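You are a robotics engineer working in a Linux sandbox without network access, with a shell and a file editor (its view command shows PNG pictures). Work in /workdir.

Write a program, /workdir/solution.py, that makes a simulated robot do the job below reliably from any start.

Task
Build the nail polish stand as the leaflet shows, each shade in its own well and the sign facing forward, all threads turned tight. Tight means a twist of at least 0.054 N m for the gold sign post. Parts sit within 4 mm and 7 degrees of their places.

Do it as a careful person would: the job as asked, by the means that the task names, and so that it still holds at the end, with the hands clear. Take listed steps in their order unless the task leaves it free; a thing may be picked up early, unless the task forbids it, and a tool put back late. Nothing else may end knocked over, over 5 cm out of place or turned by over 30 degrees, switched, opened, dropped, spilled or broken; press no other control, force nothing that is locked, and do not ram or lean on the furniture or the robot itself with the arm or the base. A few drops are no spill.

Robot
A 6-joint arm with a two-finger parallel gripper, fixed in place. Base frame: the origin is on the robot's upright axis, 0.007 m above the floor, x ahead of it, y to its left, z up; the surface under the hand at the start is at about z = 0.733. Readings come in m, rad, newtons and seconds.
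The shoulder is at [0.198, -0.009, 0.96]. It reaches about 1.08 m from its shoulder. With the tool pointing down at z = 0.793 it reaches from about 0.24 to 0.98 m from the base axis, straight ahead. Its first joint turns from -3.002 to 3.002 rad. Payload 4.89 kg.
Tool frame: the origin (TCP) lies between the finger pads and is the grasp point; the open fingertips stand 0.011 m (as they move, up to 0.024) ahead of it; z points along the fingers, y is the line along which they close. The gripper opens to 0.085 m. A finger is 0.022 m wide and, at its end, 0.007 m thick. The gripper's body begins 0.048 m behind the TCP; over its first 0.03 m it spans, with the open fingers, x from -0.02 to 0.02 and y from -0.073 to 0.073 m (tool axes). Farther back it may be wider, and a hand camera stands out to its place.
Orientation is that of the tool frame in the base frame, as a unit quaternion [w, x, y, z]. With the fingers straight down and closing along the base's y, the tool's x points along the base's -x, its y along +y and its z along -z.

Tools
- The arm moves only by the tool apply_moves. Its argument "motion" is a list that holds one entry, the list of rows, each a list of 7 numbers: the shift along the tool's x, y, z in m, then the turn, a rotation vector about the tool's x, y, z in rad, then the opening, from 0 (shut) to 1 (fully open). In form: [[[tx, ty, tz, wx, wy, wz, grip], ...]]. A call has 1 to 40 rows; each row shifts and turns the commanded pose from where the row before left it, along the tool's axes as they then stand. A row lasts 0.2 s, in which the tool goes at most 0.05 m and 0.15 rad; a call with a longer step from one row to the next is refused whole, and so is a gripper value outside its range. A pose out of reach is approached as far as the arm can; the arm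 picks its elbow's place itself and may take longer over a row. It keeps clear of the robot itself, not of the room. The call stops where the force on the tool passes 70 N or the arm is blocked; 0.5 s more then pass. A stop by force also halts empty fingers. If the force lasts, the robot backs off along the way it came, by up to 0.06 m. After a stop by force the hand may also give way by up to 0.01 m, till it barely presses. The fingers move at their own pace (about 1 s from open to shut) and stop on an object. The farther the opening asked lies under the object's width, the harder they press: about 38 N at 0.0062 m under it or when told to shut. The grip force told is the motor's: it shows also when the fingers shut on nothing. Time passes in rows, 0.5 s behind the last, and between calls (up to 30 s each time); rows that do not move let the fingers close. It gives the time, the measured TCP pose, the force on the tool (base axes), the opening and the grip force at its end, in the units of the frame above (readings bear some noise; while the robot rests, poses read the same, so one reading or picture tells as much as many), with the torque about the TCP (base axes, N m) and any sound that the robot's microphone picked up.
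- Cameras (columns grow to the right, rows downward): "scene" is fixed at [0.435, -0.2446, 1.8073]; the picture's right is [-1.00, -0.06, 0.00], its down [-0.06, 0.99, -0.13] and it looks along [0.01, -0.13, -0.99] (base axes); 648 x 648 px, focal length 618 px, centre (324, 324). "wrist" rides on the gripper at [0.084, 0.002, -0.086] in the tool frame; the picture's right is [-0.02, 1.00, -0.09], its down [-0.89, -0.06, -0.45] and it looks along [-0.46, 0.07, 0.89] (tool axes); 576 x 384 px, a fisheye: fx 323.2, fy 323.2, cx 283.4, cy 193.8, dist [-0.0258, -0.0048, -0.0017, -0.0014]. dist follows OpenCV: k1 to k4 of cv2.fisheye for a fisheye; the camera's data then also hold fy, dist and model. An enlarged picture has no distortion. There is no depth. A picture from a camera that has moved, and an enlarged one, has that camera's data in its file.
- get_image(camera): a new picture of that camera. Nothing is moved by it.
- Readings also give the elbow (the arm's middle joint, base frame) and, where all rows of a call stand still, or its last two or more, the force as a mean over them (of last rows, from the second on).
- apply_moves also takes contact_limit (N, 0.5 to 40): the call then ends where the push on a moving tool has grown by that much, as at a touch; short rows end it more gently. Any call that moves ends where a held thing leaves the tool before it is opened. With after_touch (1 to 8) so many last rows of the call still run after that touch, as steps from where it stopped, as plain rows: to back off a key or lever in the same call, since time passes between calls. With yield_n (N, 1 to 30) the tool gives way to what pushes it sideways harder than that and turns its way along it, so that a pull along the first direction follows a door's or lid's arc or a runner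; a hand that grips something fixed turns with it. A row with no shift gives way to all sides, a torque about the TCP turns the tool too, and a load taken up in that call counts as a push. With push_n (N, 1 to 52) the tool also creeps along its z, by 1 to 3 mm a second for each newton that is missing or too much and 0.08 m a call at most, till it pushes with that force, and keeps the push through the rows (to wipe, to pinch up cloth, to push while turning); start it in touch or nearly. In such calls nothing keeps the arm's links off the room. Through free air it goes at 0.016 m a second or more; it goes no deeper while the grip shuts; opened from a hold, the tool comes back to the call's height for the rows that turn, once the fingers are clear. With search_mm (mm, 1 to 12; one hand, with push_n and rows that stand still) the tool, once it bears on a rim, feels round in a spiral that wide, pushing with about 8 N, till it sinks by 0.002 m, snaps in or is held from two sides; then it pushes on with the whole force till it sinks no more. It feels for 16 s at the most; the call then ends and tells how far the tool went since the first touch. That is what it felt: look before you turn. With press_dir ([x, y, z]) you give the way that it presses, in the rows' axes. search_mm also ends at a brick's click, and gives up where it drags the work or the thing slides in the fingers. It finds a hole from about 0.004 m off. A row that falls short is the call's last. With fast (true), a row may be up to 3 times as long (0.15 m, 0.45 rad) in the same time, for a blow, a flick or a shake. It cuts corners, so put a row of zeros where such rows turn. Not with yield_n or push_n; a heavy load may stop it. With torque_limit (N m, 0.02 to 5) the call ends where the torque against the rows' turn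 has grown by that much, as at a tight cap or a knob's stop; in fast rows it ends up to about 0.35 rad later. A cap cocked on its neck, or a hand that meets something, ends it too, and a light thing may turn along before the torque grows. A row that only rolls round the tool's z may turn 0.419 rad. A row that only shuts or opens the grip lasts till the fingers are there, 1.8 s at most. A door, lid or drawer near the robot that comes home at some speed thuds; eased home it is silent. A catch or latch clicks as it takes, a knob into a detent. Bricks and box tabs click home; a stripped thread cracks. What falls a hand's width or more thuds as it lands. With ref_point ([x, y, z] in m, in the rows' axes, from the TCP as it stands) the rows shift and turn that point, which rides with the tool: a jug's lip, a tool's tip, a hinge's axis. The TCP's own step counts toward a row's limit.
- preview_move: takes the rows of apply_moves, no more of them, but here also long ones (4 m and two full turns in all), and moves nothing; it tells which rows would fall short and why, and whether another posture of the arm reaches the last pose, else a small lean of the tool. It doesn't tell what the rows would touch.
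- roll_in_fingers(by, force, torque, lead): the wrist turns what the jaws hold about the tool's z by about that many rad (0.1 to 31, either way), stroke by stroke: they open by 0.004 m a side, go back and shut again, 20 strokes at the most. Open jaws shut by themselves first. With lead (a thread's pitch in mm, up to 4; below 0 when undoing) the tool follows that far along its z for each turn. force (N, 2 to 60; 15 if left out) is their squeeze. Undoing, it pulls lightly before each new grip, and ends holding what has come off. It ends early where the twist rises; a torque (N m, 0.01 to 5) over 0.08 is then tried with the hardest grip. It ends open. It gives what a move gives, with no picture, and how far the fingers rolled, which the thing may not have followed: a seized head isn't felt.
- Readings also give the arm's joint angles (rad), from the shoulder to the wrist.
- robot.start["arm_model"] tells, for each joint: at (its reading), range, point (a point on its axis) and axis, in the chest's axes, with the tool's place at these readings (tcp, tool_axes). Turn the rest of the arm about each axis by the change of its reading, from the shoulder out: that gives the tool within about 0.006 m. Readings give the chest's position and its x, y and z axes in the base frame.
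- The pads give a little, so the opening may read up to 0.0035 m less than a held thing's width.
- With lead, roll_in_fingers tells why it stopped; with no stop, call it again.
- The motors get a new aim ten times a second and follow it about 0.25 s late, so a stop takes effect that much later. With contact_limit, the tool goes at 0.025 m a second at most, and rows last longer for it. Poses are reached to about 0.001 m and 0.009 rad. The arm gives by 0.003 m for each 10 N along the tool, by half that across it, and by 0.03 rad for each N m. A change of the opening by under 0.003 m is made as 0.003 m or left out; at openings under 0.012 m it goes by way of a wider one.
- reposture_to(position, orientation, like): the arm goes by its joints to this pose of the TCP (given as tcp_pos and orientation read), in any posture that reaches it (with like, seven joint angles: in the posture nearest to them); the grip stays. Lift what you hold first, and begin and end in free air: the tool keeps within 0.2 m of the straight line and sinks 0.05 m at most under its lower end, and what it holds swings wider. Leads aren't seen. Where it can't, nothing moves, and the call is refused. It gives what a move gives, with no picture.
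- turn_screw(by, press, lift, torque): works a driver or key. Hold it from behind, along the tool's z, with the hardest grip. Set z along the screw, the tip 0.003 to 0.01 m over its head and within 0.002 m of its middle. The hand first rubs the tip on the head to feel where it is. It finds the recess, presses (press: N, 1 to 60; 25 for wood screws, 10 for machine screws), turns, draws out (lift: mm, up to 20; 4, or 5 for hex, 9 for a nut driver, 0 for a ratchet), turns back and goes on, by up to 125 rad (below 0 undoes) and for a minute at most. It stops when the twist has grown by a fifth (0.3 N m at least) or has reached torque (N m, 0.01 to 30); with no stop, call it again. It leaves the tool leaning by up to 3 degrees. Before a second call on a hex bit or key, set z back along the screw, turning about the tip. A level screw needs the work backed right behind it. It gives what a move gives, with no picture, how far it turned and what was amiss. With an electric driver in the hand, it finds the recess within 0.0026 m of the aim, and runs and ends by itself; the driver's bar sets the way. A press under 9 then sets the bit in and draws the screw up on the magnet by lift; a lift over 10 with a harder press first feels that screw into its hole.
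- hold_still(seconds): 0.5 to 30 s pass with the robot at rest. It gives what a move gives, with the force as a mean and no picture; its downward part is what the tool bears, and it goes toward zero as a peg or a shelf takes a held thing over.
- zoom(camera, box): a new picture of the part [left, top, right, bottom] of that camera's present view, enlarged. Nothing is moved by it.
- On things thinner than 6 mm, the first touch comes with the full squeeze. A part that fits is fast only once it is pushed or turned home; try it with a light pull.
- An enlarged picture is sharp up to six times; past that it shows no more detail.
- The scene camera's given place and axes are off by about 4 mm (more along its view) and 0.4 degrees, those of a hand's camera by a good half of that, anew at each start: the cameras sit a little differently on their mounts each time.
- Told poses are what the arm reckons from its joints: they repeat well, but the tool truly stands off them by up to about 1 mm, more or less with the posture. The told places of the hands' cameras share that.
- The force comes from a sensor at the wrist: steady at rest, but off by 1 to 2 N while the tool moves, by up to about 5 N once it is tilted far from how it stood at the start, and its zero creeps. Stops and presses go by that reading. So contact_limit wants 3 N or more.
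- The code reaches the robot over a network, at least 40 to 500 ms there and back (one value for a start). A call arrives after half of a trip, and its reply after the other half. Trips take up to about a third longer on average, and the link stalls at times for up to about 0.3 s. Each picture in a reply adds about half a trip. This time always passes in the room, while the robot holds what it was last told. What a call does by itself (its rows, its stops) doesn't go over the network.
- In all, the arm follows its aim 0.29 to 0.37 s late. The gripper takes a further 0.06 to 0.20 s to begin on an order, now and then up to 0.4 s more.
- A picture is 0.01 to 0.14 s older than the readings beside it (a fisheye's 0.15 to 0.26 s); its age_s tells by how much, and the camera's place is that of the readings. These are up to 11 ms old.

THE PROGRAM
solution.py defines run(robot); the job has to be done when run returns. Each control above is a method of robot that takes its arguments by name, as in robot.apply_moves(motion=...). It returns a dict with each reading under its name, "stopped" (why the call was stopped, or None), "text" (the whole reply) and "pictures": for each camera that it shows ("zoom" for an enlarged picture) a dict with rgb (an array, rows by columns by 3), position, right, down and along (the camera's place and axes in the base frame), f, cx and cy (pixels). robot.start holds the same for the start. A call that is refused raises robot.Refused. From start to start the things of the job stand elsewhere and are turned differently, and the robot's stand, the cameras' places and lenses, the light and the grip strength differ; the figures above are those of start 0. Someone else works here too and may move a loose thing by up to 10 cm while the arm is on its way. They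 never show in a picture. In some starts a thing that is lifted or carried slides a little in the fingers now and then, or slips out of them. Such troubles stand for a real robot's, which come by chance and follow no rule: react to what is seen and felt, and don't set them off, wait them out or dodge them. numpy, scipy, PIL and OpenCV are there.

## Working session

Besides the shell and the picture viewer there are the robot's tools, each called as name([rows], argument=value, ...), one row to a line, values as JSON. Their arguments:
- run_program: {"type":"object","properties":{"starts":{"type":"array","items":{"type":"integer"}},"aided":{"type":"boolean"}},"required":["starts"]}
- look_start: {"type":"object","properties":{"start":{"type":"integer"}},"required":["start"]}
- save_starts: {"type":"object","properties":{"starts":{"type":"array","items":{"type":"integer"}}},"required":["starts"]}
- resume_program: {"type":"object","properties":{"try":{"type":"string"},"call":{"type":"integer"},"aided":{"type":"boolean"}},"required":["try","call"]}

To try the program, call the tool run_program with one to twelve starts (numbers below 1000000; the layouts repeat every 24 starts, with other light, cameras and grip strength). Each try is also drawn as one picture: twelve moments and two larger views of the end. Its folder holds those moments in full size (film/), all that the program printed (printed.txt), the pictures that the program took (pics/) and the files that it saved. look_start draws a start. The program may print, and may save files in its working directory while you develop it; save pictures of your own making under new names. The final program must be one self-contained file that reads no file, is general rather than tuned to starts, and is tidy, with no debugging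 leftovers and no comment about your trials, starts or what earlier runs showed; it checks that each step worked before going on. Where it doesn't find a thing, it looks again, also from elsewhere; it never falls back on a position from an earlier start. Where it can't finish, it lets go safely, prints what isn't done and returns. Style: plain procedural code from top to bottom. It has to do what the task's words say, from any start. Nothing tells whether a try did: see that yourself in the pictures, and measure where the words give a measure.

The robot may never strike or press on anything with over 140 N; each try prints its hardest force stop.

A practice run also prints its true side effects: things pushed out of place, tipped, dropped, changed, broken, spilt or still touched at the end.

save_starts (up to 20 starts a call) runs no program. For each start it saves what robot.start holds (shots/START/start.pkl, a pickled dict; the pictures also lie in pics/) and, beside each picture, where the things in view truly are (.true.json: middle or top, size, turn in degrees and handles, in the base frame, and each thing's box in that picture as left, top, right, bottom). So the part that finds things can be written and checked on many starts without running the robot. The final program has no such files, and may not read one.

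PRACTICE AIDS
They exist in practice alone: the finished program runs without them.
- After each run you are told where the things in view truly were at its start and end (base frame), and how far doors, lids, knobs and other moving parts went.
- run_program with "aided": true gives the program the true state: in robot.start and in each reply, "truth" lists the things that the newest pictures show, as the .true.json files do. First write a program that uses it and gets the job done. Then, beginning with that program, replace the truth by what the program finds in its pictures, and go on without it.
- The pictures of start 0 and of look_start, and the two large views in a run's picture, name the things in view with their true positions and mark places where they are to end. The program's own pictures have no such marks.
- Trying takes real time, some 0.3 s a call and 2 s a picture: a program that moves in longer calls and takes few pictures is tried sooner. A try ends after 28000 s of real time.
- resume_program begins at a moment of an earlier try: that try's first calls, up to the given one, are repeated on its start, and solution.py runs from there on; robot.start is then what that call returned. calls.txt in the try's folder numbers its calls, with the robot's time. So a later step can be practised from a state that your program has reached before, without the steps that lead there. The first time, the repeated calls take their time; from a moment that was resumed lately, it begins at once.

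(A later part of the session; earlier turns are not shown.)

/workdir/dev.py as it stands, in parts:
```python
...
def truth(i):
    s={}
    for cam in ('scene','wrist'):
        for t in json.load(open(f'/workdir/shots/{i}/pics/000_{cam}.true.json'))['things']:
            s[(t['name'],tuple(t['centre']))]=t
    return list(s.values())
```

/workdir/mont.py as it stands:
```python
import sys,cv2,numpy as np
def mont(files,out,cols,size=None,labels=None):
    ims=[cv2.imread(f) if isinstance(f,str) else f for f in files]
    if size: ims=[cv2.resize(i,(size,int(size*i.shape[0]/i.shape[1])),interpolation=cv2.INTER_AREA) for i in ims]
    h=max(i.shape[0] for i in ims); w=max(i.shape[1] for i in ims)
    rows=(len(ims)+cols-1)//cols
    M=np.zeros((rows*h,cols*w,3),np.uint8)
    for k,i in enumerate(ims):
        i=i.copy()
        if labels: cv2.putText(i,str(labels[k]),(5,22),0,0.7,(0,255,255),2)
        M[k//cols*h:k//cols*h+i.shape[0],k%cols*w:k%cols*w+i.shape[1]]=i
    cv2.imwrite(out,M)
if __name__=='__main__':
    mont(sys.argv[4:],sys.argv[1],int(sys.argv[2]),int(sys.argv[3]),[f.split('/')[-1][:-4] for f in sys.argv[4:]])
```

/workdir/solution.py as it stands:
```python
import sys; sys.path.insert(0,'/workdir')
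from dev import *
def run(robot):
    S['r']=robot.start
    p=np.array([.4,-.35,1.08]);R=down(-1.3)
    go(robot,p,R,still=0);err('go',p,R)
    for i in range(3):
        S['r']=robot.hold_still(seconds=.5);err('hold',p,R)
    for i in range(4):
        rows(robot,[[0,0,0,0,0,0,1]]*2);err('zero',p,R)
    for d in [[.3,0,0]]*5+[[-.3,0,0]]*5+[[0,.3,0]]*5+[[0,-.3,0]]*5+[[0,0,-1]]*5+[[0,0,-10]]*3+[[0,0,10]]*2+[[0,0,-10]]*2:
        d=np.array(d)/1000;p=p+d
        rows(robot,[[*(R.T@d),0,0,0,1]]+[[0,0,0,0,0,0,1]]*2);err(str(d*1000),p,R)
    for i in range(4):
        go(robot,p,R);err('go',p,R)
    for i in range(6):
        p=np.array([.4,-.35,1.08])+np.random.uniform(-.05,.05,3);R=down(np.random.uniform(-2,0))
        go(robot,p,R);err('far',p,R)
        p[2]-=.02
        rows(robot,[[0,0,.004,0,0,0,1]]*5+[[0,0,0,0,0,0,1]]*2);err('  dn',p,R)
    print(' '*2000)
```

```bash
cd /workdir; mkdir -p src; cat > src/10_basics.py <<'E'
"""Build the nail polish stand shown on the leaflet.

The hand camera is calibrated on the base plate, every part is found by fitting
its shape to pictures, and each one is then picked, measured in the fingers,
fitted by touch and checked. Poses are 4 x 4 matrices in the robot's base frame.
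"""
import cv2
import numpy as np
from scipy import ndimage
from scipy.optimize import linear_sum_assignment
from scipy.spatial.transform import Rotation

MM = 0.001
UP = np.array([0.0, 0.0, 1.0])
JAW = 0.085

# What the program knows of the robot and of the bench; filled in by run().
ARM = {}
BENCH = {}


# ------------------------------------------------------------------ geometry

def turn(vector):
    return Rotation.from_rotvec(vector).as_matrix()


def turn_vector(matrix):
    return Rotation.from_matrix(matrix).as_rotvec()


def pose(position=(0, 0, 0), axes=np.eye(3)):
    result = np.eye(4)
    result[:3, :3] = axes
    result[:3, 3] = position
    return result


def level_pose(position, yaw):
    return pose(position, turn(UP * yaw))


def inverse(frame):
    return pose(-frame[:3, :3].T @ frame[:3, 3], frame[:3, :3].T)


def carry(frame, points):
    """Points given in a frame, expressed in that frame's parent."""
    return np.asarray(points, float) @ frame[:3, :3].T + frame[:3, 3]


def shifted(frame, shift):
    return pose(frame[:3, 3] + shift, frame[:3, :3])


def unit(vectors):
    vectors = np.asarray(vectors, float)
    return vectors / (np.linalg.norm(vectors, axis=-1, keepdims=True) + 1e-12)


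def length(vector):
    return float(np.linalg.norm(vector))


def heading(vector):
    return float(np.arctan2(vector[1], vector[0]))


def wrap(angle):
    return (angle + np.pi) % (2 * np.pi) - np.pi


def swing(start, end):
    """Rotation vector of the shortest turn from one direction to another."""
    axis = np.cross(start, end)
    return unit(axis) * np.arctan2(length(axis), np.dot(start, end))


def hand_axes(yaw, pitch=0.0):
    """Fingers down and the camera looking toward yaw; pitch lowers its gaze."""
    return turn(UP * yaw) @ np.diag([-1.0, 1.0, -1.0]) @ turn([0, pitch, 0])

E
cat > src/20_motion.py <<'E'

# -------------------------------------------------------------------- motion

def note(reply):
    """Keep the newest readings."""
    w, x, y, z = reply["orientation"]
    ARM["reply"] = reply
    ARM["tool"] = pose(reply["tcp_pos"], Rotation.from_quat([x, y, z, w]).as_matrix())
    ARM["width"] = reply["grip_width"]
    return reply


def wake(robot):
    """Take the arm's dimensions and first readings."""
    model = robot.start["arm_model"]
    point, across = np.array(model["point"]), np.array(model["axis"][1])
    ARM.update(
        robot=robot,
        root=np.array(robot.start["chest position"]) + point[0],
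        upper=length(np.cross(point[3] - point[1], across)),
        fore=length(np.cross(point[4] - point[3], across)),
        offset=float((point[6] - point[0]) @ across),
        wrist=length(point[6] - point[5]),
        hand=length(np.array(model["tcp"]) - point[6]),
        lens=np.eye(4), mounts=[], held=None)
    note(robot.start)
    ARM.update(aim=ARM["tool"], trust=0, grip=min(1.0, ARM["width"] / JAW))
    learn_mount(robot.start["pictures"]["wrist"])


def posture(tool):
    """Joint angles and wrist places for a tool pose, or None out of reach."""
    along = tool[:3, 2]
    wrist = tool[:3, 3] - ARM["hand"] * along
    out = wrist - ARM["root"]
    if length(out[:2]) < 0.24:
        return None
    waist = heading(out) - np.arcsin(ARM["offset"] / length(out[:2]))
    across = np.array([-np.sin(waist), np.cos(waist), 0.0])
    back = unit(np.cross(across, along))
    knuckle = wrist + ARM["wrist"] * back
    forearm_end = knuckle - ARM["offset"] * across
    stretch = length(forearm_end - ARM["root"]) / (ARM["upper"] + ARM["fore"])
    roll = np.arctan2(tool[:3, 0] @ np.cross(along, back), tool[:3, 0] @ back)
    if not 0.22 < stretch < 0.985 or abs(across @ along) > 0.9:
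        return None
    return dict(waist=waist, roll=roll, stretch=stretch,
                links=np.array([wrist, knuckle, forearm_end]))


def reachable(tool):
    joints = posture(tool)
    return joints is not None and abs(joints["roll"]) < 2.98


def send(path, rest=3, **options):
    """Run the tool along poses, one row each, then let it rest for some rows."""
    rows, last = [], ARM["aim"]
    for frame in path:
        step = inverse(last) @ frame
        rows.append([*step[:3, 3], *turn_vector(step[:3, :3]), ARM["grip"]])
        last = frame
    rows += [[0, 0, 0, 0, 0, 0, ARM["grip"]]] * rest
    for first in range(0, len(rows), 40):
        batch = np.array(rows[first:first + 40], float).tolist()
        reply = note(ARM["robot"].apply_moves(motion=[batch], **options))
        if reply["stopped"]:
            break
    # The joints move in small steps, so the commanded pose is a running mean of readings.
    miss = inverse(last) @ ARM["tool"]
    astray = length(miss[:3, 3]) > 2.5 * MM or length(turn_vector(miss[:3, :3])) > 0.025
    ARM["trust"] = 1 if reply["stopped"] or astray else min(ARM["trust"] + 1, 4)
    ARM["aim"] = last @ pose(miss[:3, 3] / ARM["trust"],
                             turn(turn_vector(miss[:3, :3]) / ARM["trust"]))
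    return reply


def eased(rows):
    """Fractions of a move that starts and ends gently."""
    count = int(np.ceil(rows))
    if count < 2:
        return np.array([1.0])
    pace = np.array([0.35, 0.7] + [1.0] * (count - 2) + [0.7, 0.35])
    return np.cumsum(pace) / pace.sum()


def line(start, end, step=0.02):
    shift = end[:3, 3] - start[:3, 3]
    spin = turn_vector(start[:3, :3].T @ end[:3, :3])
    return [pose(start[:3, 3] + share * shift, start[:3, :3] @ turn(share * spin))
            for share in eased(max(length(shift) / step, length(spin) / 0.12))]


def sweep(start, end):
    """Poses between two far ones, turning the way that the last joint allows."""
    leans, yaws, windings, radii = [], [], [], []
    for frame in (start, end):
        lean = swing(-UP, frame[:3, 2])
        joints = posture(frame)
        angles = ARM["reply"]["joint angles"]
        leans.append(lean)
        yaws.append(heading(turn(-lean) @ -frame[:3, 0]))
        windings.append(joints["waist"] - joints["roll"] if joints else angles[0] - angles[6])
        radii.append(length((frame[:3, 3] - ARM["root"])[:2]))
    winding = windings[1] - windings[0]
    spin = winding + wrap(yaws[1] - yaws[0] - winding)
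    shift = end[:3, 3] - start[:3, 3]
    path = []
    for share in eased(max(length(shift) / 0.035,
                           (abs(spin) + length(leans[1] - leans[0])) / 0.14)):
        place = start[:3, 3] + share * shift
        out = (place - ARM["root"])[:2]
        place[:2] += unit(out) * max(0.0, min(*radii, 0.36) - length(out))
        lean = leans[0] + share * (leans[1] - leans[0])
        path.append(pose(place, turn(lean) @ hand_axes(yaws[0] + share * spin)))
    return path


def glide(target, step=0.02, rest=3, **options):
    """Move straight to a nearby pose."""
    return send(line(ARM["aim"], target, step), rest, **options)


def set_jaws(width, rest=4):
    ARM["grip"] = float(np.clip(width / JAW, 0, 1))
    return send([], rest)

E
cat > src/30_camera.py <<'E'

# ------------------------------------------------------------------- cameras

def told_pose(picture):
    axes = np.column_stack([picture["right"], picture["down"], picture["along"]])
    return pose(picture["position"], Rotation.from_matrix(axes).as_matrix())


def learn_mount(picture):
    """Average the hand camera's told place on the tool over all pictures."""
    ARM["mounts"].append(inverse(ARM["tool"]) @ told_pose(picture))
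    mean = np.median(ARM["mounts"], axis=0)
    ARM["mount"] = pose(mean[:3, 3], Rotation.from_matrix(mean[:3, :3]).as_matrix())


def make_view(picture, on_hand=True):
    """A picture with what is needed to project into it."""
    view = dict(told=told_pose(picture), f=picture["f"], rgb=np.asarray(picture["rgb"], np.float32),
                centre=np.array([picture["cx"], picture["cy"]]) - 0.5, tool=None)
    view["pose"] = view["told"]
    if on_hand:
        view.update(pose=view["told"] @ ARM["lens"], tool=view["told"] @ inverse(ARM["mount"]),
                    width=ARM["width"])
    return view


def project(view, points):
    """Pixels of base frame points, and whether they lie in the picture."""
    local = (np.asarray(points, float) - view["pose"][:3, 3]) @ view["pose"][:3, :3]
    pixels = view["f"] * local[..., :2] / np.maximum(local[..., 2:], 1e-3) + view["centre"]
    size = np.array(view["rgb"].shape[1::-1])
    return pixels, (local[..., 2] > 0.02) & np.all((pixels > 2) & (pixels < size - 3), axis=-1)


def sample(image, pixels):
    """Image values at pixels of any array shape."""
    flat = np.clip(pixels, -9, 9999).reshape(-1, 2).astype(np.float32)
    padded = np.zeros((len(flat) // 1024 * 1024 + 1024, 2), np.float32)
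    padded[:len(flat)] = flat
    values = cv2.remap(image, padded.reshape(-1, 1024, 2), None, cv2.INTER_LINEAR,
                       borderMode=cv2.BORDER_REPLICATE)
    return values.reshape(len(padded), -1)[:len(flat)].reshape(pixels.shape[:-1] + image.shape[2:])


def camera_on(tool):
    return tool @ ARM["mount"] @ ARM["lens"]


def shoot_window(middle, half):
    """Enlarged hand picture of a square window, given as tangents off the camera's axis."""
    lens = ARM["robot"].start["pictures"]["wrist"]
    centre = np.array([lens["cx"], lens["cy"]])
    size = np.array(lens["rgb"].shape[1::-1])
    half = max(half, size[0] / lens["f"] / 12)
    ticks = np.linspace(-half, half, 9)
    grid = np.stack(np.meshgrid(ticks, ticks), axis=-1) + middle
    angle = np.arctan(np.linalg.norm(grid, axis=-1, keepdims=True))
    bent = angle * (1 + sum(k * angle ** (2 * i + 2) for i, k in enumerate(lens["dist"])))
    pixels = centre + lens["f"] * bent * unit(grid)
    low = np.clip([pixels[:, 0, 0].max(), pixels[0, :, 1].max()], 0, size - 30)
    high = np.clip([pixels[:, -1, 0].min(), pixels[-1, :, 1].min()], low + 30, size)
    box = [int(round(value)) for value in (*low, *high)]
    picture = ARM["robot"].zoom(camera="wrist", box=box)["pictures"]["zoom"]
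    learn_mount(picture)
    return make_view(picture)


def shoot(points, margin=0.01):
    """Enlarged hand picture that holds these points."""
    local = carry(inverse(camera_on(ARM["tool"])), np.reshape(points, (-1, 3)))
    depth = np.maximum(local[:, 2:], 0.03)
    low = np.clip(((local[:, :2] - margin) / depth).min(axis=0), -1.2, 1.2)
    high = np.clip(((local[:, :2] + margin) / depth).max(axis=0), -1.2, 1.2)
    return shoot_window((low + high) / 2, (high - low).max() / 2)


def viewpoint(target, yaw, pitch, distance, rise=0.12):
    """Tool pose that puts a point this far from the camera, a little above its axis."""
    camera = camera_on(pose(axes=hand_axes(yaw, pitch)))
    return pose(target - carry(camera, unit([0, -rise, 1]) * distance), hand_axes(yaw, pitch))

E
cat > src/50_find.py <<'E'

# ---------------------------------------------------------- finding the bench

def find_mat(views, level):
    """Rough pose of the base plate, from the green mat round it, and a score."""
    cell, reach = 0.008, 70
    xs, ys = np.arange(-0.7, 1.5, cell), np.arange(-1.4, 1.4, cell)
    grid = np.stack([*np.meshgrid(xs, ys), np.full((len(ys), len(xs)), level)], axis=-1)
    votes = np.zeros(grid.shape[:2], np.float32)
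    for view in views:
        pixels, seen = project(view, grid)
        colour = sample(cv2.GaussianBlur(view["rgb"], (0, 0), 1.0), pixels) + 6
        green = np.log(colour[..., 1] / (0.75 * colour[..., 0] + 0.25 * colour[..., 2]))
        green[colour[..., 1] < 40] = 0
        split = np.percentile(green[seen], 98) - 0.12 if seen.any() else 0
        votes += seen * np.clip((green - split) / 0.06, -1, 1)
    ticks = np.arange(-reach, reach + 1) * cell
    around = np.stack(np.meshgrid(ticks, ticks), axis=-1)
    best = (-np.inf, None)
    for yaw in np.radians(np.arange(0, 360, 3)):
        local = around @ turn(UP * yaw)[:2, :2]
        beyond = (np.abs(local - MAT_MIDDLE) - MAT_HALF).max(axis=-1)
        on_plate = (np.abs(local) - PLATE_HALF).max(axis=-1) < 0
        pattern = np.where(on_plate, -1.5, np.where(beyond < 0, 1.0, -0.7 * (beyond < 0.05)))
        pattern = (pattern / np.abs(pattern).sum()).astype(np.float32)
        _, score, _, (column, row) = cv2.minMaxLoc(cv2.matchTemplate(votes, pattern, cv2.TM_CCORR))
        if score > best[0]:
            best = (score, level_pose(grid[row + reach, column + reach], yaw))
    return best[1], best[0] / len(views)

E
cat > src/40_shapes.py <<'E'
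MAT_MIDDLE, MAT_HALF = np.array([0, -28.7]) * MM, np.array([374.5, 159]) * MM
PLATE_HALF = np.array([115.6, 81.8]) * MM
E
cat > build.sh <<'E'
#!/bin/bash
# build.sh [extra files]: lib.py = src only; solution.py = src + extras
cd /workdir; cat src/*.py > lib.py; cat lib.py "$@" > solution.py; python3 -m py_compile solution.py
E
chmod +x build.sh; ./build.sh; python3 -c "
from dev import *
from lib import *
for i in list(range(24))+[24,48,25,49,41,47]:
    d=pickle.load(open(f'shots/{i}/start.pkl','rb'))
    F,s=find_mat([make_view(d['pictures']['scene'],False)],.755)
    sd=[t for t in truth(i) if 'side' in t['name']][0]
    print(i,round(s,2),F[:2,3],round(np.degrees(heading(F[:3,0]))),carry(inverse(F),sd['centre'])[:2])
"
```

```text
0 0.6 [ 0.468 -0.432] -165 [0.2386 0.0365]
1 0.61 [ 0.436 -0.544] 174 [0.2147 0.0527]
2 0.53 [ 0.46  -0.496] 180 [0.216 0.039]
3 0.35 [ 0.404 -0.48 ] 177 [0.225  0.0448]
4 0.62 [ 0.308 -0.512] 174 [0.2242 0.0386]
5 0.47 [ 0.452 -0.464] -174 [0.2032 0.0581]
6 0.53 [ 0.404 -0.496] 180 [0.221 0.052]
7 0.58 [ 0.388 -0.616] 174 [0.2212 0.0574]
8 0.54 [ 0.324 -0.608] 174 [0.2178 0.052 ]
9 0.38 [ 0.612 -0.112] -138 [0.2226 0.0634]
10 0.46 [ 0.38  -0.624] -177 [0.2244 0.0403]
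11 0.6 [ 0.508 -0.536] 177 [0.221  0.0446]
12 0.48 [ 0.556 -0.512] -177 [0.2113 0.057 ]
13 0.58 [ 0.332 -0.552] 174 [0.1941 0.0375]
14 0.52 [ 0.5   -0.464] 180 [0.214 0.048]
15 0.62 [0.492 0.344] -93 [0.2162 0.0394]
16 0.48 [ 0.508 -0.528] 180 [0.211 0.044]
17 0.58 [ 0.452 -0.608] -174 [0.2265 0.0597]
18 0.6 [ 0.284 -0.624] 174 [0.1962 0.0277]
19 0.54 [ 0.38  -0.584] 177 [0.2217 0.0687]
20 0.57 [ 0.372 -0.472] -177 [0.2184 0.0406]
21 0.55 [ 0.508 -0.48 ] -177 [0.2117 0.046 ]
22 0.64 [ 0.548 -0.448] 180 [0.234 0.065]
23 0.55 [ 0.42  -0.472] 177 [0.2093 0.057 ]
24 0.61 [ 0.468 -0.432] -162 [0.2402 0.024 ]
48 0.57 [ 0.468 -0.44 ] -162 [0.2377 0.0164]
25 0.66 [ 0.428 -0.568] 174 [0.2092 0.028 ]
49 0.57 [ 0.444 -0.56 ] 174 [0.2243 0.0377]
41 0.52 [ 0.444 -0.608] -174 [0.2185 0.0605]
47 0.59 [ 0.428 -0.472] 177 [0.2173 0.0575]
```

```bash
cd /workdir; mkdir -p data exp; cat > exp/collect.py <<'E'

import pickle
def pack(v):
    v=dict(v);v['rgb']=cv2.imencode('.png',v['rgb'].astype(np.uint8))[1];return v
def pick_view(target,yaw,pitch,dist,floor,F):
    opts=sorted([(abs(dy)*.5+abs(dp),dy,dp) for dy in np.arange(-3,3.1,.25) for dp in np.arange(-.8,.4,.1)])
    for _,dy,dp in opts:
        if not -.5<pitch+dp<.45: continue
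        for d in (dist,dist+.05,dist+.1):
            T=viewpoint(target,yaw+dy,pitch+dp,d,.2)
            if reachable(T) and T[2,3]>floor and carry(inverse(F),carry(T,[[0,0,0],[.1,0,-.08]]))[:,1].max()<.26: return T
def fly(T):
    r=send(sweep(ARM['aim'],T),4)
    e=length(ARM['tool'][:3,3]-T[:3,3])
    if e>.003 or r['stopped']: print('MISS',e,r['stopped'],r['text'])
def run(robot):
    wake(robot)
    D=dict(start=robot.start,cal=[],survey=[],leaf=[])
    F,s=find_mat([make_view(robot.start['pictures']['scene'],False)],.763)
    D['F']=F
    glide(shifted(ARM['aim'],UP*(1.15-ARM['aim'][2,3])))
    D['wide']=[pack(shoot_window(np.array([0,-.1]),1.0))]
    rear=heading(F[:3,1])
    corners=carry(F,[[x*.135,y*.1,0] for x in (-1,1) for y in (-1,1)])
    for dy,p in [(0,.25),(0,-.3),(1.4,-.2),(2.3,.2),(-1.2,-.2),(-2.3,.2),(-.7,.4)]:
        fly(pick_view(F[:3,3],rear+dy,p,.36,1.01,F));D['cal'].append(pack(shoot(corners)))
    for dy,p,Y,Xs in [(0,.15,-.13,(.4,.2,0,-.2,-.38)),(0,-.2,.12,(-.38,-.2,0,.2,.4)),(-1.4,-.1,-.02,(.42,.25,0,-.25)),(1.4,-.1,-.02,(-.38,-.2,0,.25))]:
        for X in Xs:
            t=carry(F,[X,Y,0]);T=pick_view(t,rear+dy,p,.42,1.02,F)
            if T is None: print('none',X,Y);continue
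            fly(T);D['survey'].append(pack(shoot_window(np.array([0,-.17]),.5)))
    t=carry(F,[.05,.33,.05]);fly(pick_view(t,rear,-.4,.42,1.02,F));D['leaf'].append(pack(shoot_window(np.array([0,-.17]),.5)))
    D['mount']=ARM['mount']
    pickle.dump(D,open('data.pkl','wb'))
    print(' '*600)
E
./build.sh exp/collect.py
```

```text
(no output)
```

run_program(starts=[0,1])

```text
start 0: the program ran to its end; ended at 106 s after 54 calls; force stops 0; side effects: none; picture: runs/008_start0/film.png
truly, at the start (base frame, m): pink stepped side middle [0.247, -0.529, 0.796], turned -75.0 degrees; pink stepped side middle [0.273, -0.571, 0.796], turned -70.0 degrees; cream bottle rail middle [0.199, -0.35, 0.754], turned 19.0 degrees; cream bottle rail middle [0.207, -0.41, 0.754], turned 20.0 degrees; cream bottle rail middle [0.211, -0.472, 0.754], turned -161.0 degrees; red nail polish middle [0.396, -0.285, 0.781], turned -175.0 degrees; orange nail polish middle [0.844, -0.289, 0.769], turned 8.0 degrees; yellow nail polish middle [0.467, -0.251, 0.781], turned 84.0 degrees; pink nail polish middle [0.693, -0.288, 0.781], turned -172.0 degrees; green nail polish middle [0.847, -0.378, 0.781], turned -120.0 degrees; teal nail polish middle [0.508, -0.277, 0.781], turned 3.0 degrees; blue nail polish middle [0.814, -0.394, 0.781], turned 96.0 degrees; purple nail polish middle [0.338, -0.302, 0.781], turned -162.0 degrees; white nail polish middle [0.755, -0.383, 0.781], turned 161.0 degrees; grey nail polish middle [0.626, -0.214, 0.781], turned 138.0 degrees; brown nail polish middle [0.749, -0.187, 0.781], turned -100.0 degrees
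truly, at the end (base frame, m): pink stepped side middle [0.247, -0.529, 0.796], turned -75.0 degrees; pink stepped side middle [0.273, -0.571, 0.796], turned -70.0 degrees; cream bottle rail middle [0.199, -0.35, 0.754], turned 19.0 degrees; cream bottle rail middle [0.207, -0.41, 0.754], turned 20.0 degrees; cream bottle rail middle [0.211, -0.472, 0.754], turned -161.0 degrees; red nail polish middle [0.396, -0.285, 0.781], turned -175.0 degrees; orange nail polish middle [0.844, -0.289, 0.769], turned 8.0 degrees; yellow nail polish middle [0.467, -0.251, 0.781], turned 84.0 degrees; pink nail polish middle [0.693, -0.288, 0.781], turned -172.0 degrees; green nail polish middle [0.847, -0.378, 0.781], turned -120.0 degrees; teal nail polish middle [0.508, -0.277, 0.781], turned 3.0 degrees; blue nail polish middle [0.814, -0.394, 0.781], turned 96.0 degrees; purple nail polish middle [0.338, -0.302, 0.781], turned -162.0 degrees; white nail polish middle [0.755, -0.383, 0.781], turned 161.0 degrees; grey nail polish middle [0.626, -0.214, 0.781], turned 138.0 degrees; brown nail polish middle [0.749, -0.187, 0.781], turned -100.0 degrees

start 1: the program ran to its end; ended at 117 s after 54 calls; force stops 0; side effects: none; picture: runs/008_start1/film.png
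truly, at the start (base frame, m): pink stepped side middle [0.217, -0.574, 0.811], turned -97.0 degrees; pink stepped side middle [0.215, -0.607, 0.811], turned -106.0 degrees; cream bottle rail middle [0.212, -0.363, 0.771], turned 4.0 degrees; cream bottle rail middle [0.196, -0.44, 0.771], turned 177.0 degrees; cream bottle rail middle [0.167, -0.505, 0.771], turned -14.0 degrees; red nail polish middle [0.76, -0.525, 0.797], turned 54.0 degrees; orange nail polish middle [0.863, -0.62, 0.761], turned -99.0 degrees; yellow nail polish middle [0.488, -0.358, 0.784], turned -159.0 degrees; pink nail polish middle [0.711, -0.59, 0.797], turned 113.0 degrees; green nail polish middle [0.357, -0.395, 0.797], turned 10.0 degrees; teal nail polish middle [0.799, -0.469, 0.797], turned -169.0 degrees; blue nail polish middle [0.453, -0.45, 0.797], turned 5.0 degrees; purple nail polish middle [0.526, -0.407, 0.797], turned 80.0 degrees; white nail polish middle [0.374, -0.371, 0.797], turned -119.0 degrees; grey nail polish middle [0.576, -0.423, 0.797], turned 65.0 degrees; brown nail polish middle [0.671, -0.416, 0.797], turned -119.0 degrees
truly, at the end (base frame, m): pink stepped side middle [0.217, -0.574, 0.811], turned -97.0 degrees; pink stepped side middle [0.215, -0.607, 0.811], turned -106.0 degrees; cream bottle rail middle [0.212, -0.363, 0.771], turned 4.0 degrees; cream bottle rail middle [0.196, -0.44, 0.771], turned 177.0 degrees; cream bottle rail middle [0.167, -0.505, 0.771], turned -14.0 degrees; red nail polish middle [0.76, -0.525, 0.797], turned 54.0 degrees; orange nail polish middle [0.863, -0.62, 0.761], turned -99.0 degrees; pink nail polish middle [0.711, -0.59, 0.797], turned 113.0 degrees; teal nail polish middle [0.799, -0.469, 0.797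], turned -169.0 degrees; purple nail polish middle [0.526, -0.407, 0.797], turned 80.0 degrees; grey nail polish middle [0.576, -0.423, 0.797], turned 65.0 degrees; brown nail polish middle [0.671, -0.416, 0.797], turned -119.0 degrees; black nail polish middle [0.673, -0.384, 0.784], turned -109.0 degrees; pink header sign middle [0.623, -0.739, 0.784], turned -136.0 degrees; gold sign post middle [0.121, -0.55, 0.846], turned 154.0 degrees; gold sign post middle [0.083, -0.605, 0.846], turned -141.0 degrees
chest axes: [[1.0, 0.0, 0.0], [0.0, 1.0, 0.0], [0.0, 0.0, 1.0]]
MISS 0.08117211969771546 None time_s: 58.7
tcp_pos: [0.7464, -0.4527, 1.0813]
orientation: [-0.048, 0.741, 0.668, 0.056]
wrist_force: [-0.1, 0.3, -0.3]
ft_torque: [-0.04, -0.02, 0.01]
grip_width: 0.0852
grasp_force: 0.1
joint angles: [-0.782, 1.091, 0.0, 0.023, 1.023, 1.456, 0.887]
elbow: [0.3332, -0.2598, 1.1561]
out of reach, approached as far as the arm can: row 5 (row 5: joint 3 at its end (1 is at the shoulder); short by 0.021 m and 0.0 rad)
joints allow a turn about the tool's z of: [2.094, -3.84]
chest position: [0.0, -0.0001, 0.9599]
chest axes: [[1.0, 0.0001, 0.0], [-0.0001, 1.0, 0.0], [0.0, 0.0, 1.0]]
MISS 0.13226456374236684 None time_s: 60.6
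tcp_pos: [0.7501, -0.4601, 1.0781]
orientation: [-0.036, 0.741, 0.669, 0.044]
wrist_force: [-0.9, 0.1, 0.3]
ft_torque: [-0.01, -0.12, 0.01]
grip_width: 0.0852
grasp_force: 0.1
joint angles: [-0.778, 1.098, 0.0, 0.021, 1.052, 1.478, 0.892]
elbow: [0.334, -0.26, 1.154]
out of reach, approached as far as the arm can: row 2 (row 2: joint 3 at its end (1 is at the shoulder); short by 0.021 m and 0.052 rad)
joints allow a turn about the tool's z of: [2.094, -3.84]
chest position: [0.0, -0.0001, 0.9599]
chest axes: [[1.0, 0.0, 0.0], [0.0, 1.0, 0.0], [0.0, 0.0, 1.0]]
MISS 0.07014446336515559 None time_s: 92.0
tcp_pos: [0.6815, -0.5461, 1.0727]
orientation: [0.001, 0.998, 0.034, -0.05]
wrist_force: [-0.2, 0.0, -0.6]
ft_torque: [0.0, -0.03, 0.01]
grip_width: 0.0852
grasp_force: 0.0
joint angles: [-0.86, 1.103, 0.0, 0.024, 1.07, 1.649, 2.217]
elbow: [0.3131, -0.2832, 1.151]
out of reach, approached as far as the arm can: row 7 (row 7: joint 3 at its end (1 is at the shoulder); short by 0.007 m and 0.0 rad)
joints allow a turn about the tool's z of: [0.698, -5.236]
chest position: [0.0, -0.0001, 0.9599]
chest axes: [[1.0, 0.0, 0.0], [0.0, 1.0, 0.0], [0.0, 0.0, 1.0]]
```

```bash
cd /workdir; cat >> dev.py <<'E'
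def unpack(v):
    v=dict(v);v['rgb']=cv2.imdecode(v['rgb'],1).astype(np.float32);return v
def load(i,name='data.pkl'):
    D=pickle.load(open(sorted(glob.glob(f'/workdir/runs/*_start{i}/{name}'))[-1],'rb'))
    for k,v in D.items():
        if isinstance(v,list) and v and isinstance(v[0],dict) and 'rgb' in v[0]: D[k]=[unpack(x) for x in v]
    return D
def bgr(v): return np.ascontiguousarray(np.clip(v['rgb'],0,255).astype(np.uint8)[...,::-1])
from mont import mont
E
python3 -c "
from dev import *
D=load(1);V=D['wide']+D['cal']+D['survey']+D['leaf']
mont([bgr(v) for v in V],'tmp/a.png',7,270,[int(v['f']) for v in V])"
```

```text
(no output)
```

View /workdir/tmp/a.png

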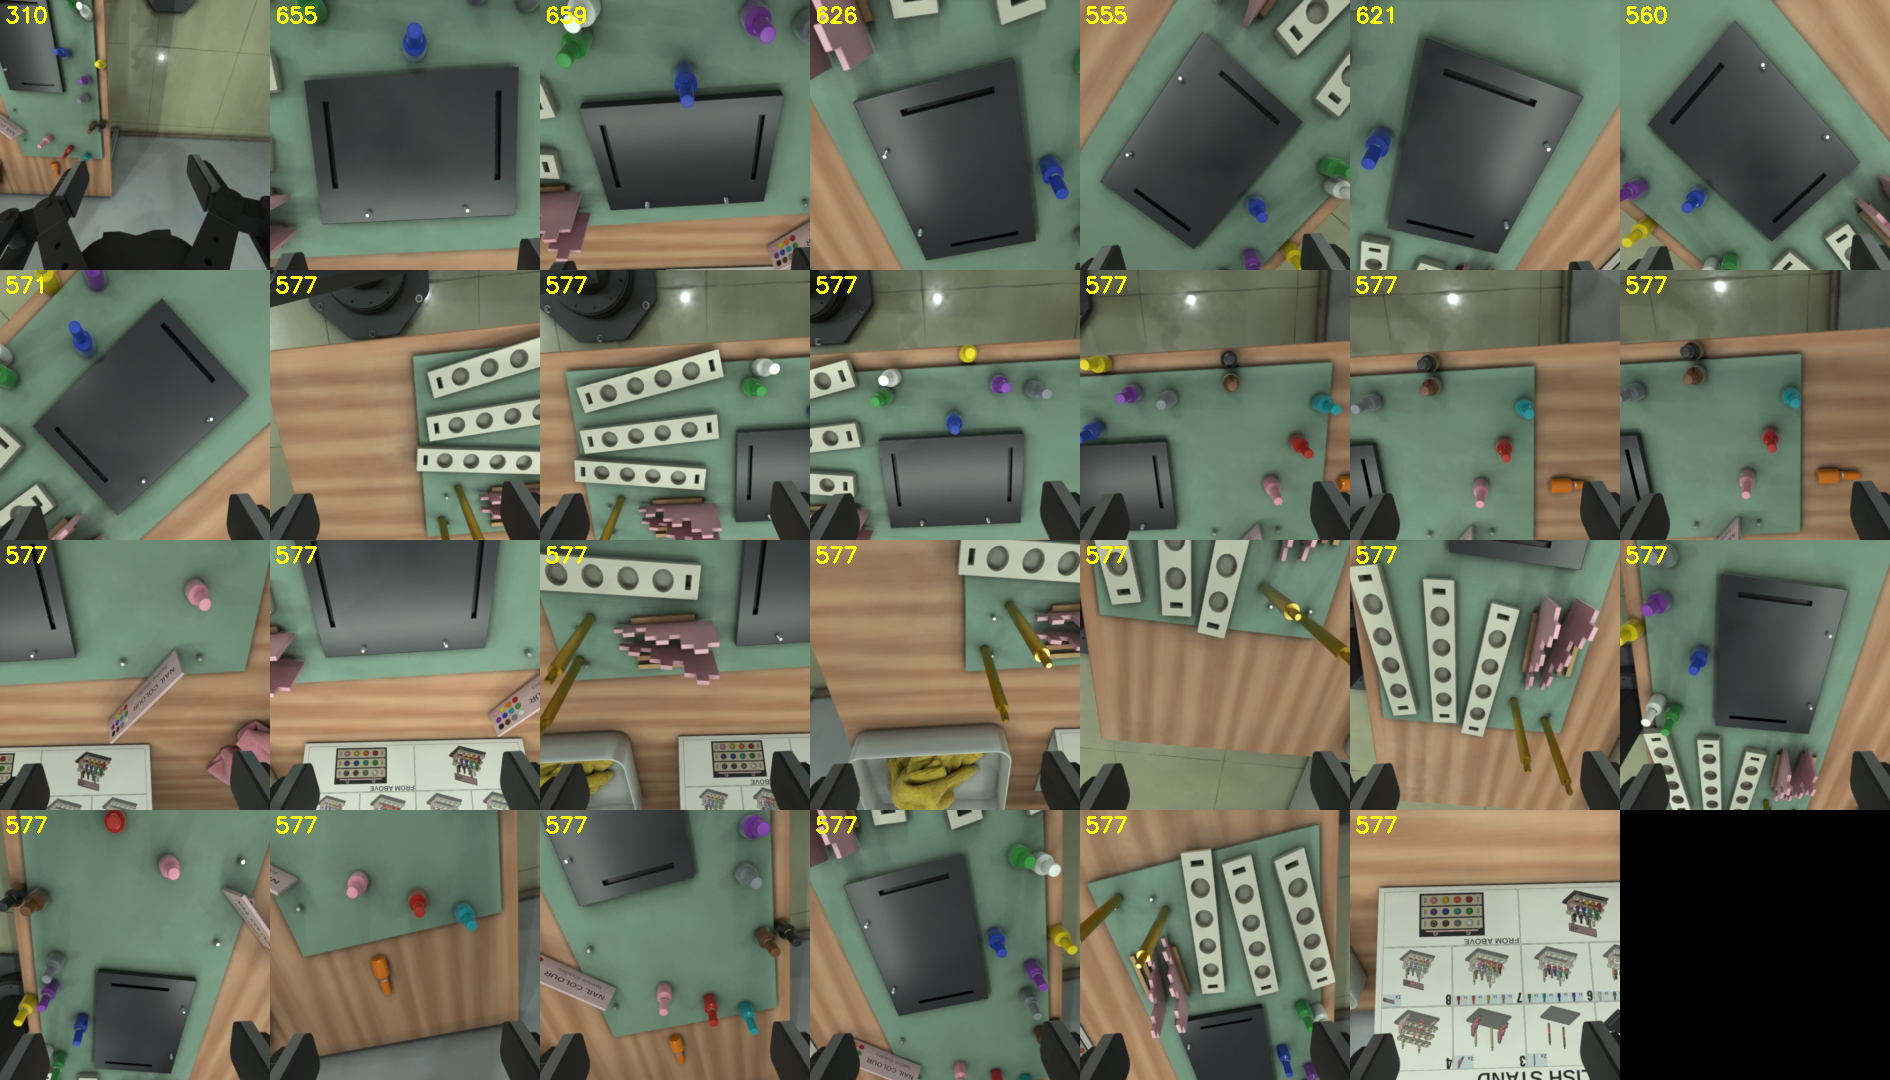

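```bash
cd /workdir; python3 - <<'E'
import re
s=open('src/20_motion.py').read()
a=s.index('def sweep');b=s.index('def glide')
s=s[:a]+'''def sweep(start, end):
    """Poses between two far ones, turning the way that the last joint allows."""
    leans, yaws, windings, wrists = [], [], [], []
    for frame in (start, end):
        lean = swing(-UP, frame[:3, 2])
        joints = posture(frame)
        leans.append(lean)
        yaws.append(heading(turn(-lean) @ -frame[:3, 0]))
        windings.append(joints["waist"] - joints["roll"])
        wrists.append((joints["links"][0] - ARM["root"])[:2])
    winding = windings[1] - windings[0]
    spin = winding + wrap(yaws[1] - yaws[0] - winding)
    nearest = min(length(wrists[0]), length(wrists[1]), 0.36)
    path = []
    for share in eased(max(length(end[:3, 3] - start[:3, 3]) / 0.03,
                           (abs(spin) + length(leans[1] - leans[0])) / 0.14)):
        axes = turn(leans[0] + share * (leans[1] - leans[0])) @ hand_axes(yaws[0] + share * spin)
        wrist = wrists[0] + share * (wrists[1] - wrists[0])
        wrist = ARM["root"][:2] + unit(wrist) * max(nearest, length(wrist))
        height = start[2, 3] + share * (end[2, 3] - start[2, 3])
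        path.append(pose([*(wrist + ARM["hand"] * axes[:2, 2]), height], axes))
    return path


'''+s[b:]
a=s.index('def posture');b=s.index('def send')
s=s[:a]+'''def posture(tool):
    """First and last joint angle, stretch of the arm and wrist places for a tool pose."""
    along = tool[:3, 2]
    wrist = tool[:3, 3] - ARM["hand"] * along
    radius = length((wrist - ARM["root"])[:2])
    waist = heading(wrist - ARM["root"]) - np.arcsin(min(1.0, ARM["offset"] / radius))
    across = np.array([-np.sin(waist), np.cos(waist), 0.0])
    back = unit(np.cross(across, along))
    knuckle = wrist + ARM["wrist"] * back
    forearm_end = knuckle - ARM["offset"] * across
    return dict(waist=waist, radius=radius, skew=abs(across @ along),
                roll=np.arctan2(tool[:3, 0] @ np.cross(along, back), tool[:3, 0] @ back),
                stretch=length(forearm_end - ARM["root"]) / (ARM["upper"] + ARM["fore"]),
                links=np.array([wrist, knuckle, forearm_end]))


def reachable(tool):
    joints = posture(tool)
    return (0.25 < joints["stretch"] < 0.985 and joints["radius"] > 0.25
            and joints["skew"] < 0.9 and abs(joints["roll"]) < 2.98)


'''+s[b:]
open('src/20_motion.py','w').write(s)
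c=open('exp/collect.py').read()
open('exp/common.py','w').write(c[:c.index('def run')])
open('exp/collect.py','w').write(c[c.index('def run'):])
E
cat > exp/geo.py <<'E'
def run(robot):
    wake(robot)
    D=dict(start=robot.start,cal=[],side=[],post=[],sign=[],bottle=[],rail=[],hand=[],plate=[])
    sc=make_view(robot.start['pictures']['scene'],False)
    F,s=find_mat([sc],.768)
    D['F']=F
    def bp(u,v,z):
        d=sc['pose'][:3,:3]@[(u*1.44-324)/sc['f'],(v*1.44-324)/sc['f'],1];return sc['pose'][:3,3]+d*(z-sc['pose'][2,3])/d[2]
    glide(shifted(ARM['aim'],UP*(1.15-ARM['aim'][2,3])))
    rear=heading(F[:3,1])
    corners=carry(F,[[x*.135,y*.1,0] for x in (-1,1) for y in (-1,1)])
    for dy,p in [(0,.25),(0,-.3),(1.4,-.2),(2.3,.2),(-1.2,-.2),(-2.3,.2),(-.7,.4)]:
        fly(pick_view(F[:3,3],rear+dy,p,.36,1.01,F));D['cal'].append(pack(shoot(corners)))
        D['plate'].append(pack(shoot(carry(F,[.075,.055,0]),.045)))
    for name,t,r,vs in [('side',np.array([.348,-.58,.805]),.08,[(0,-.45),(.7,-.45),(-.7,-.45),(0,0),(-1.5,0),(2.2,-.3)]),
                        ('post',bp(303,192,.754)+UP*.09,.09,[(0,-.45),(-1,-.45),(1.2,-.45)]),
                        ('rail',bp(330,233,.77),.12,[(0,-.3),(-1.5,0),(1.5,0),(0,.4)]),
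                        ('bottle',bp(173,335,.754)+UP*.035,.05,[(0,-.45),(1.2,-.45),(-1,-.2),(0,.3)]),
                        ('sign',bp(92,255,.742)+UP*.028,.11,[(0,-.45),(1.2,-.3),(0,.2),(2.8,-.1),(-1.5,0)])]:
        D[name+'_at']=t
        for dy,p in vs:
            T=pick_view(t,rear+dy,p,.36,.99 if name!='bottle' else .92,F)
            if T is not None: fly(T);D[name].append(pack(shoot(t,r)))
    p=np.array([.62,-.25,1.08]);v=unit(p-sc['pose'][:3,3]);z=unit(-UP+v*v[2])
    def scz(c,r):
        q,_=project(sc,c);h=r*sc['f']/length(c-sc['pose'][:3,3])
        w=make_view(robot.zoom(camera='scene',box=[int(a) for a in (*(q-h),*(q+h))])['pictures']['zoom'],False);w['T']=ARM['tool'];w['width']=ARM['width'];return pack(w)
    p=p+z*.1
    for x,ws in ((v,(.0,.03,.06)),(np.cross(v,z),(.03,))):
        fly(pose(p,np.c_[x,np.cross(z,x),z]))
        for w in ws: set_jaws(w,8);D['hand'].append(scz(p-z*.07,.125))
    D['scn']=[scz(D['side_at'],.1),scz(D['sign_at'],.11),scz(D['post_at'],.11),scz(D['bottle_at'],.08)]
    D['mount']=ARM['mount']
    pickle.dump(D,open('geo.pkl','wb'))
    print(' '*2600)
E
./build.sh exp/common.py exp/geo.py
```

```text
(no output)
```

run_program(starts=[12])

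```text
start 12: the program ran to its end; ended at 165 s after 80 calls; force stops 0; side effects: none; picture: runs/009_start12/film.png
truly, at the start (base frame, m): pink stepped side middle [0.348, -0.58, 0.805], turned -85.0 degrees; pink stepped side middle [0.353, -0.636, 0.805], turned -85.0 degrees; cream bottle rail middle [0.307, -0.37, 0.763], turned 9.0 degrees; cream bottle rail middle [0.284, -0.443, 0.763], turned -163.0 degrees; cream bottle rail middle [0.295, -0.526, 0.763], turned 8.0 degrees; red nail polish middle [0.607, -0.361, 0.79], turned -52.0 degrees; orange nail polish middle [0.818, -0.537, 0.79], turned -142.0 degrees; yellow nail polish middle [0.941, -0.451, 0.79], turned 106.0 degrees; pink nail polish middle [0.661, -0.372, 0.79], turned 51.0 degrees; green nail polish middle [0.924, -0.54, 0.79], turned 83.0 degrees; teal nail polish middle [0.772, -0.308, 0.79], turned 164.0 degrees; blue nail polish middle [0.733, -0.437, 0.79], turned 36.0 degrees; purple nail polish middle [0.534, -0.336, 0.79], turned 142.0 degrees; white nail polish middle [0.915, -0.336, 0.79], turned 19.0 degrees; grey nail polish middle [0.454, -0.39, 0.79], turned -45.0 degrees; brown nail polish middle [0.867, -0.316, 0.79], turned 43.0 degrees
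truly, at the end (base frame, m): pink stepped side middle [0.348, -0.58, 0.805], turned -85.0 degrees; pink stepped side middle [0.353, -0.636, 0.805], turned -85.0 degrees; cream bottle rail middle [0.307, -0.37, 0.763], turned 9.0 degrees; cream bottle rail middle [0.284, -0.443, 0.763], turned -163.0 degrees; cream bottle rail middle [0.295, -0.526, 0.763], turned 8.0 degrees; red nail polish middle [0.607, -0.361, 0.79], turned -52.0 degrees; orange nail polish middle [0.818, -0.537, 0.79], turned -142.0 degrees; yellow nail polish middle [0.941, -0.451, 0.79], turned 106.0 degrees; pink nail polish middle [0.661, -0.372, 0.79], turned 51.0 degrees; green nail polish middle [0.924, -0.54, 0.79], turned 83.0 degrees; teal nail polish middle [0.772, -0.308, 0.79], turned 164.0 degrees; blue nail polish middle [0.733, -0.437, 0.79], turned 36.0 degrees; purple nail polish middle [0.534, -0.336, 0.79], turned 142.0 degrees; white nail polish middle [0.915, -0.336, 0.79], turned 19.0 degrees; grey nail polish middle [0.454, -0.39, 0.79], turned -45.0 degrees; brown nail polish middle [0.867, -0.316, 0.79], turned 43.0 degrees
```

```bash
cd /workdir; head -c 600 $(ls -d runs/*|tail -1)/printed.txt; python3 -c "
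from dev import *
from lib import *
D=load(12,'geo.pkl')
ims=[]
for k,v in enumerate(D['hand']):
    a=np.arange(-.125,.125,.0004);b=np.arange(-.2,.04,.0004);A,B=np.meshgrid(a,b)
    P=np.stack([0*A,A,B],-1) if k<3 else np.stack([A,0*A,B],-1)
    px,_=project(v,carry(v['T'],P));im=bgr(dict(rgb=255*(sample(v['rgb'],px)/255)**.6))
    for x in range(-120,121,20):
        u=int((x/1000+.125)/.0004);cv2.line(im,(u,0),(u,999),(0,200,0),1);cv2.putText(im,str(x),(u,590),0,.4,(0,0,255))
    for z in range(-200,41,20):
        u=int((z/1000+.2)/.0004);cv2.line(im,(0,u),(999,u),(0,200,0),1);cv2.putText(im,str(z),(0,u),0,.4,(0,0,255))
    ims.append(im)
print(D['mount'])
mont(ims,'tmp/a.png',2);mont([bgr(v) for v in D['scn']],'tmp/b.png',2)"
```

```text
MISS 0.06813991017013679 None time_s: 122.7
tcp_pos: [0.8108, -0.3422, 1.0566]
orientation: [-0.022, 0.887, 0.457, -0.054]
wrist_force: [0.2, -0.1, 0.1]
ft_torque: [-0.01, 0.04, -0.01]
grip_width: 0.0851
grasp_force: 0.1
joint angles: [-0.571, 1.096, 0.0, 0.079, 1.082, 1.641, 1.623]
elbow: [0.382, -0.198, 1.155]
out of reach, approached as far as the arm can: row 5 (row 5: joint 3 at its end (1 is at the shoulder); short by 0.009 m and 0.105 rad)
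joints allow a turn about the tool's z of: [1.396, -4.538]
chest position: [-0.0001, 0.0001, 0.96]
chest axes: [[1.0, -0.0001, 0.0], [0.0001, 1.0, 0.[[ 0.0689 -0.9315 -0.3571  0.0812]
 [ 0.993   0.0984 -0.0649 -0.0036]
 [ 0.0956 -0.3501  0.9318 -0.0798]
 [ 0.      0.      0.      1.    ]]
```

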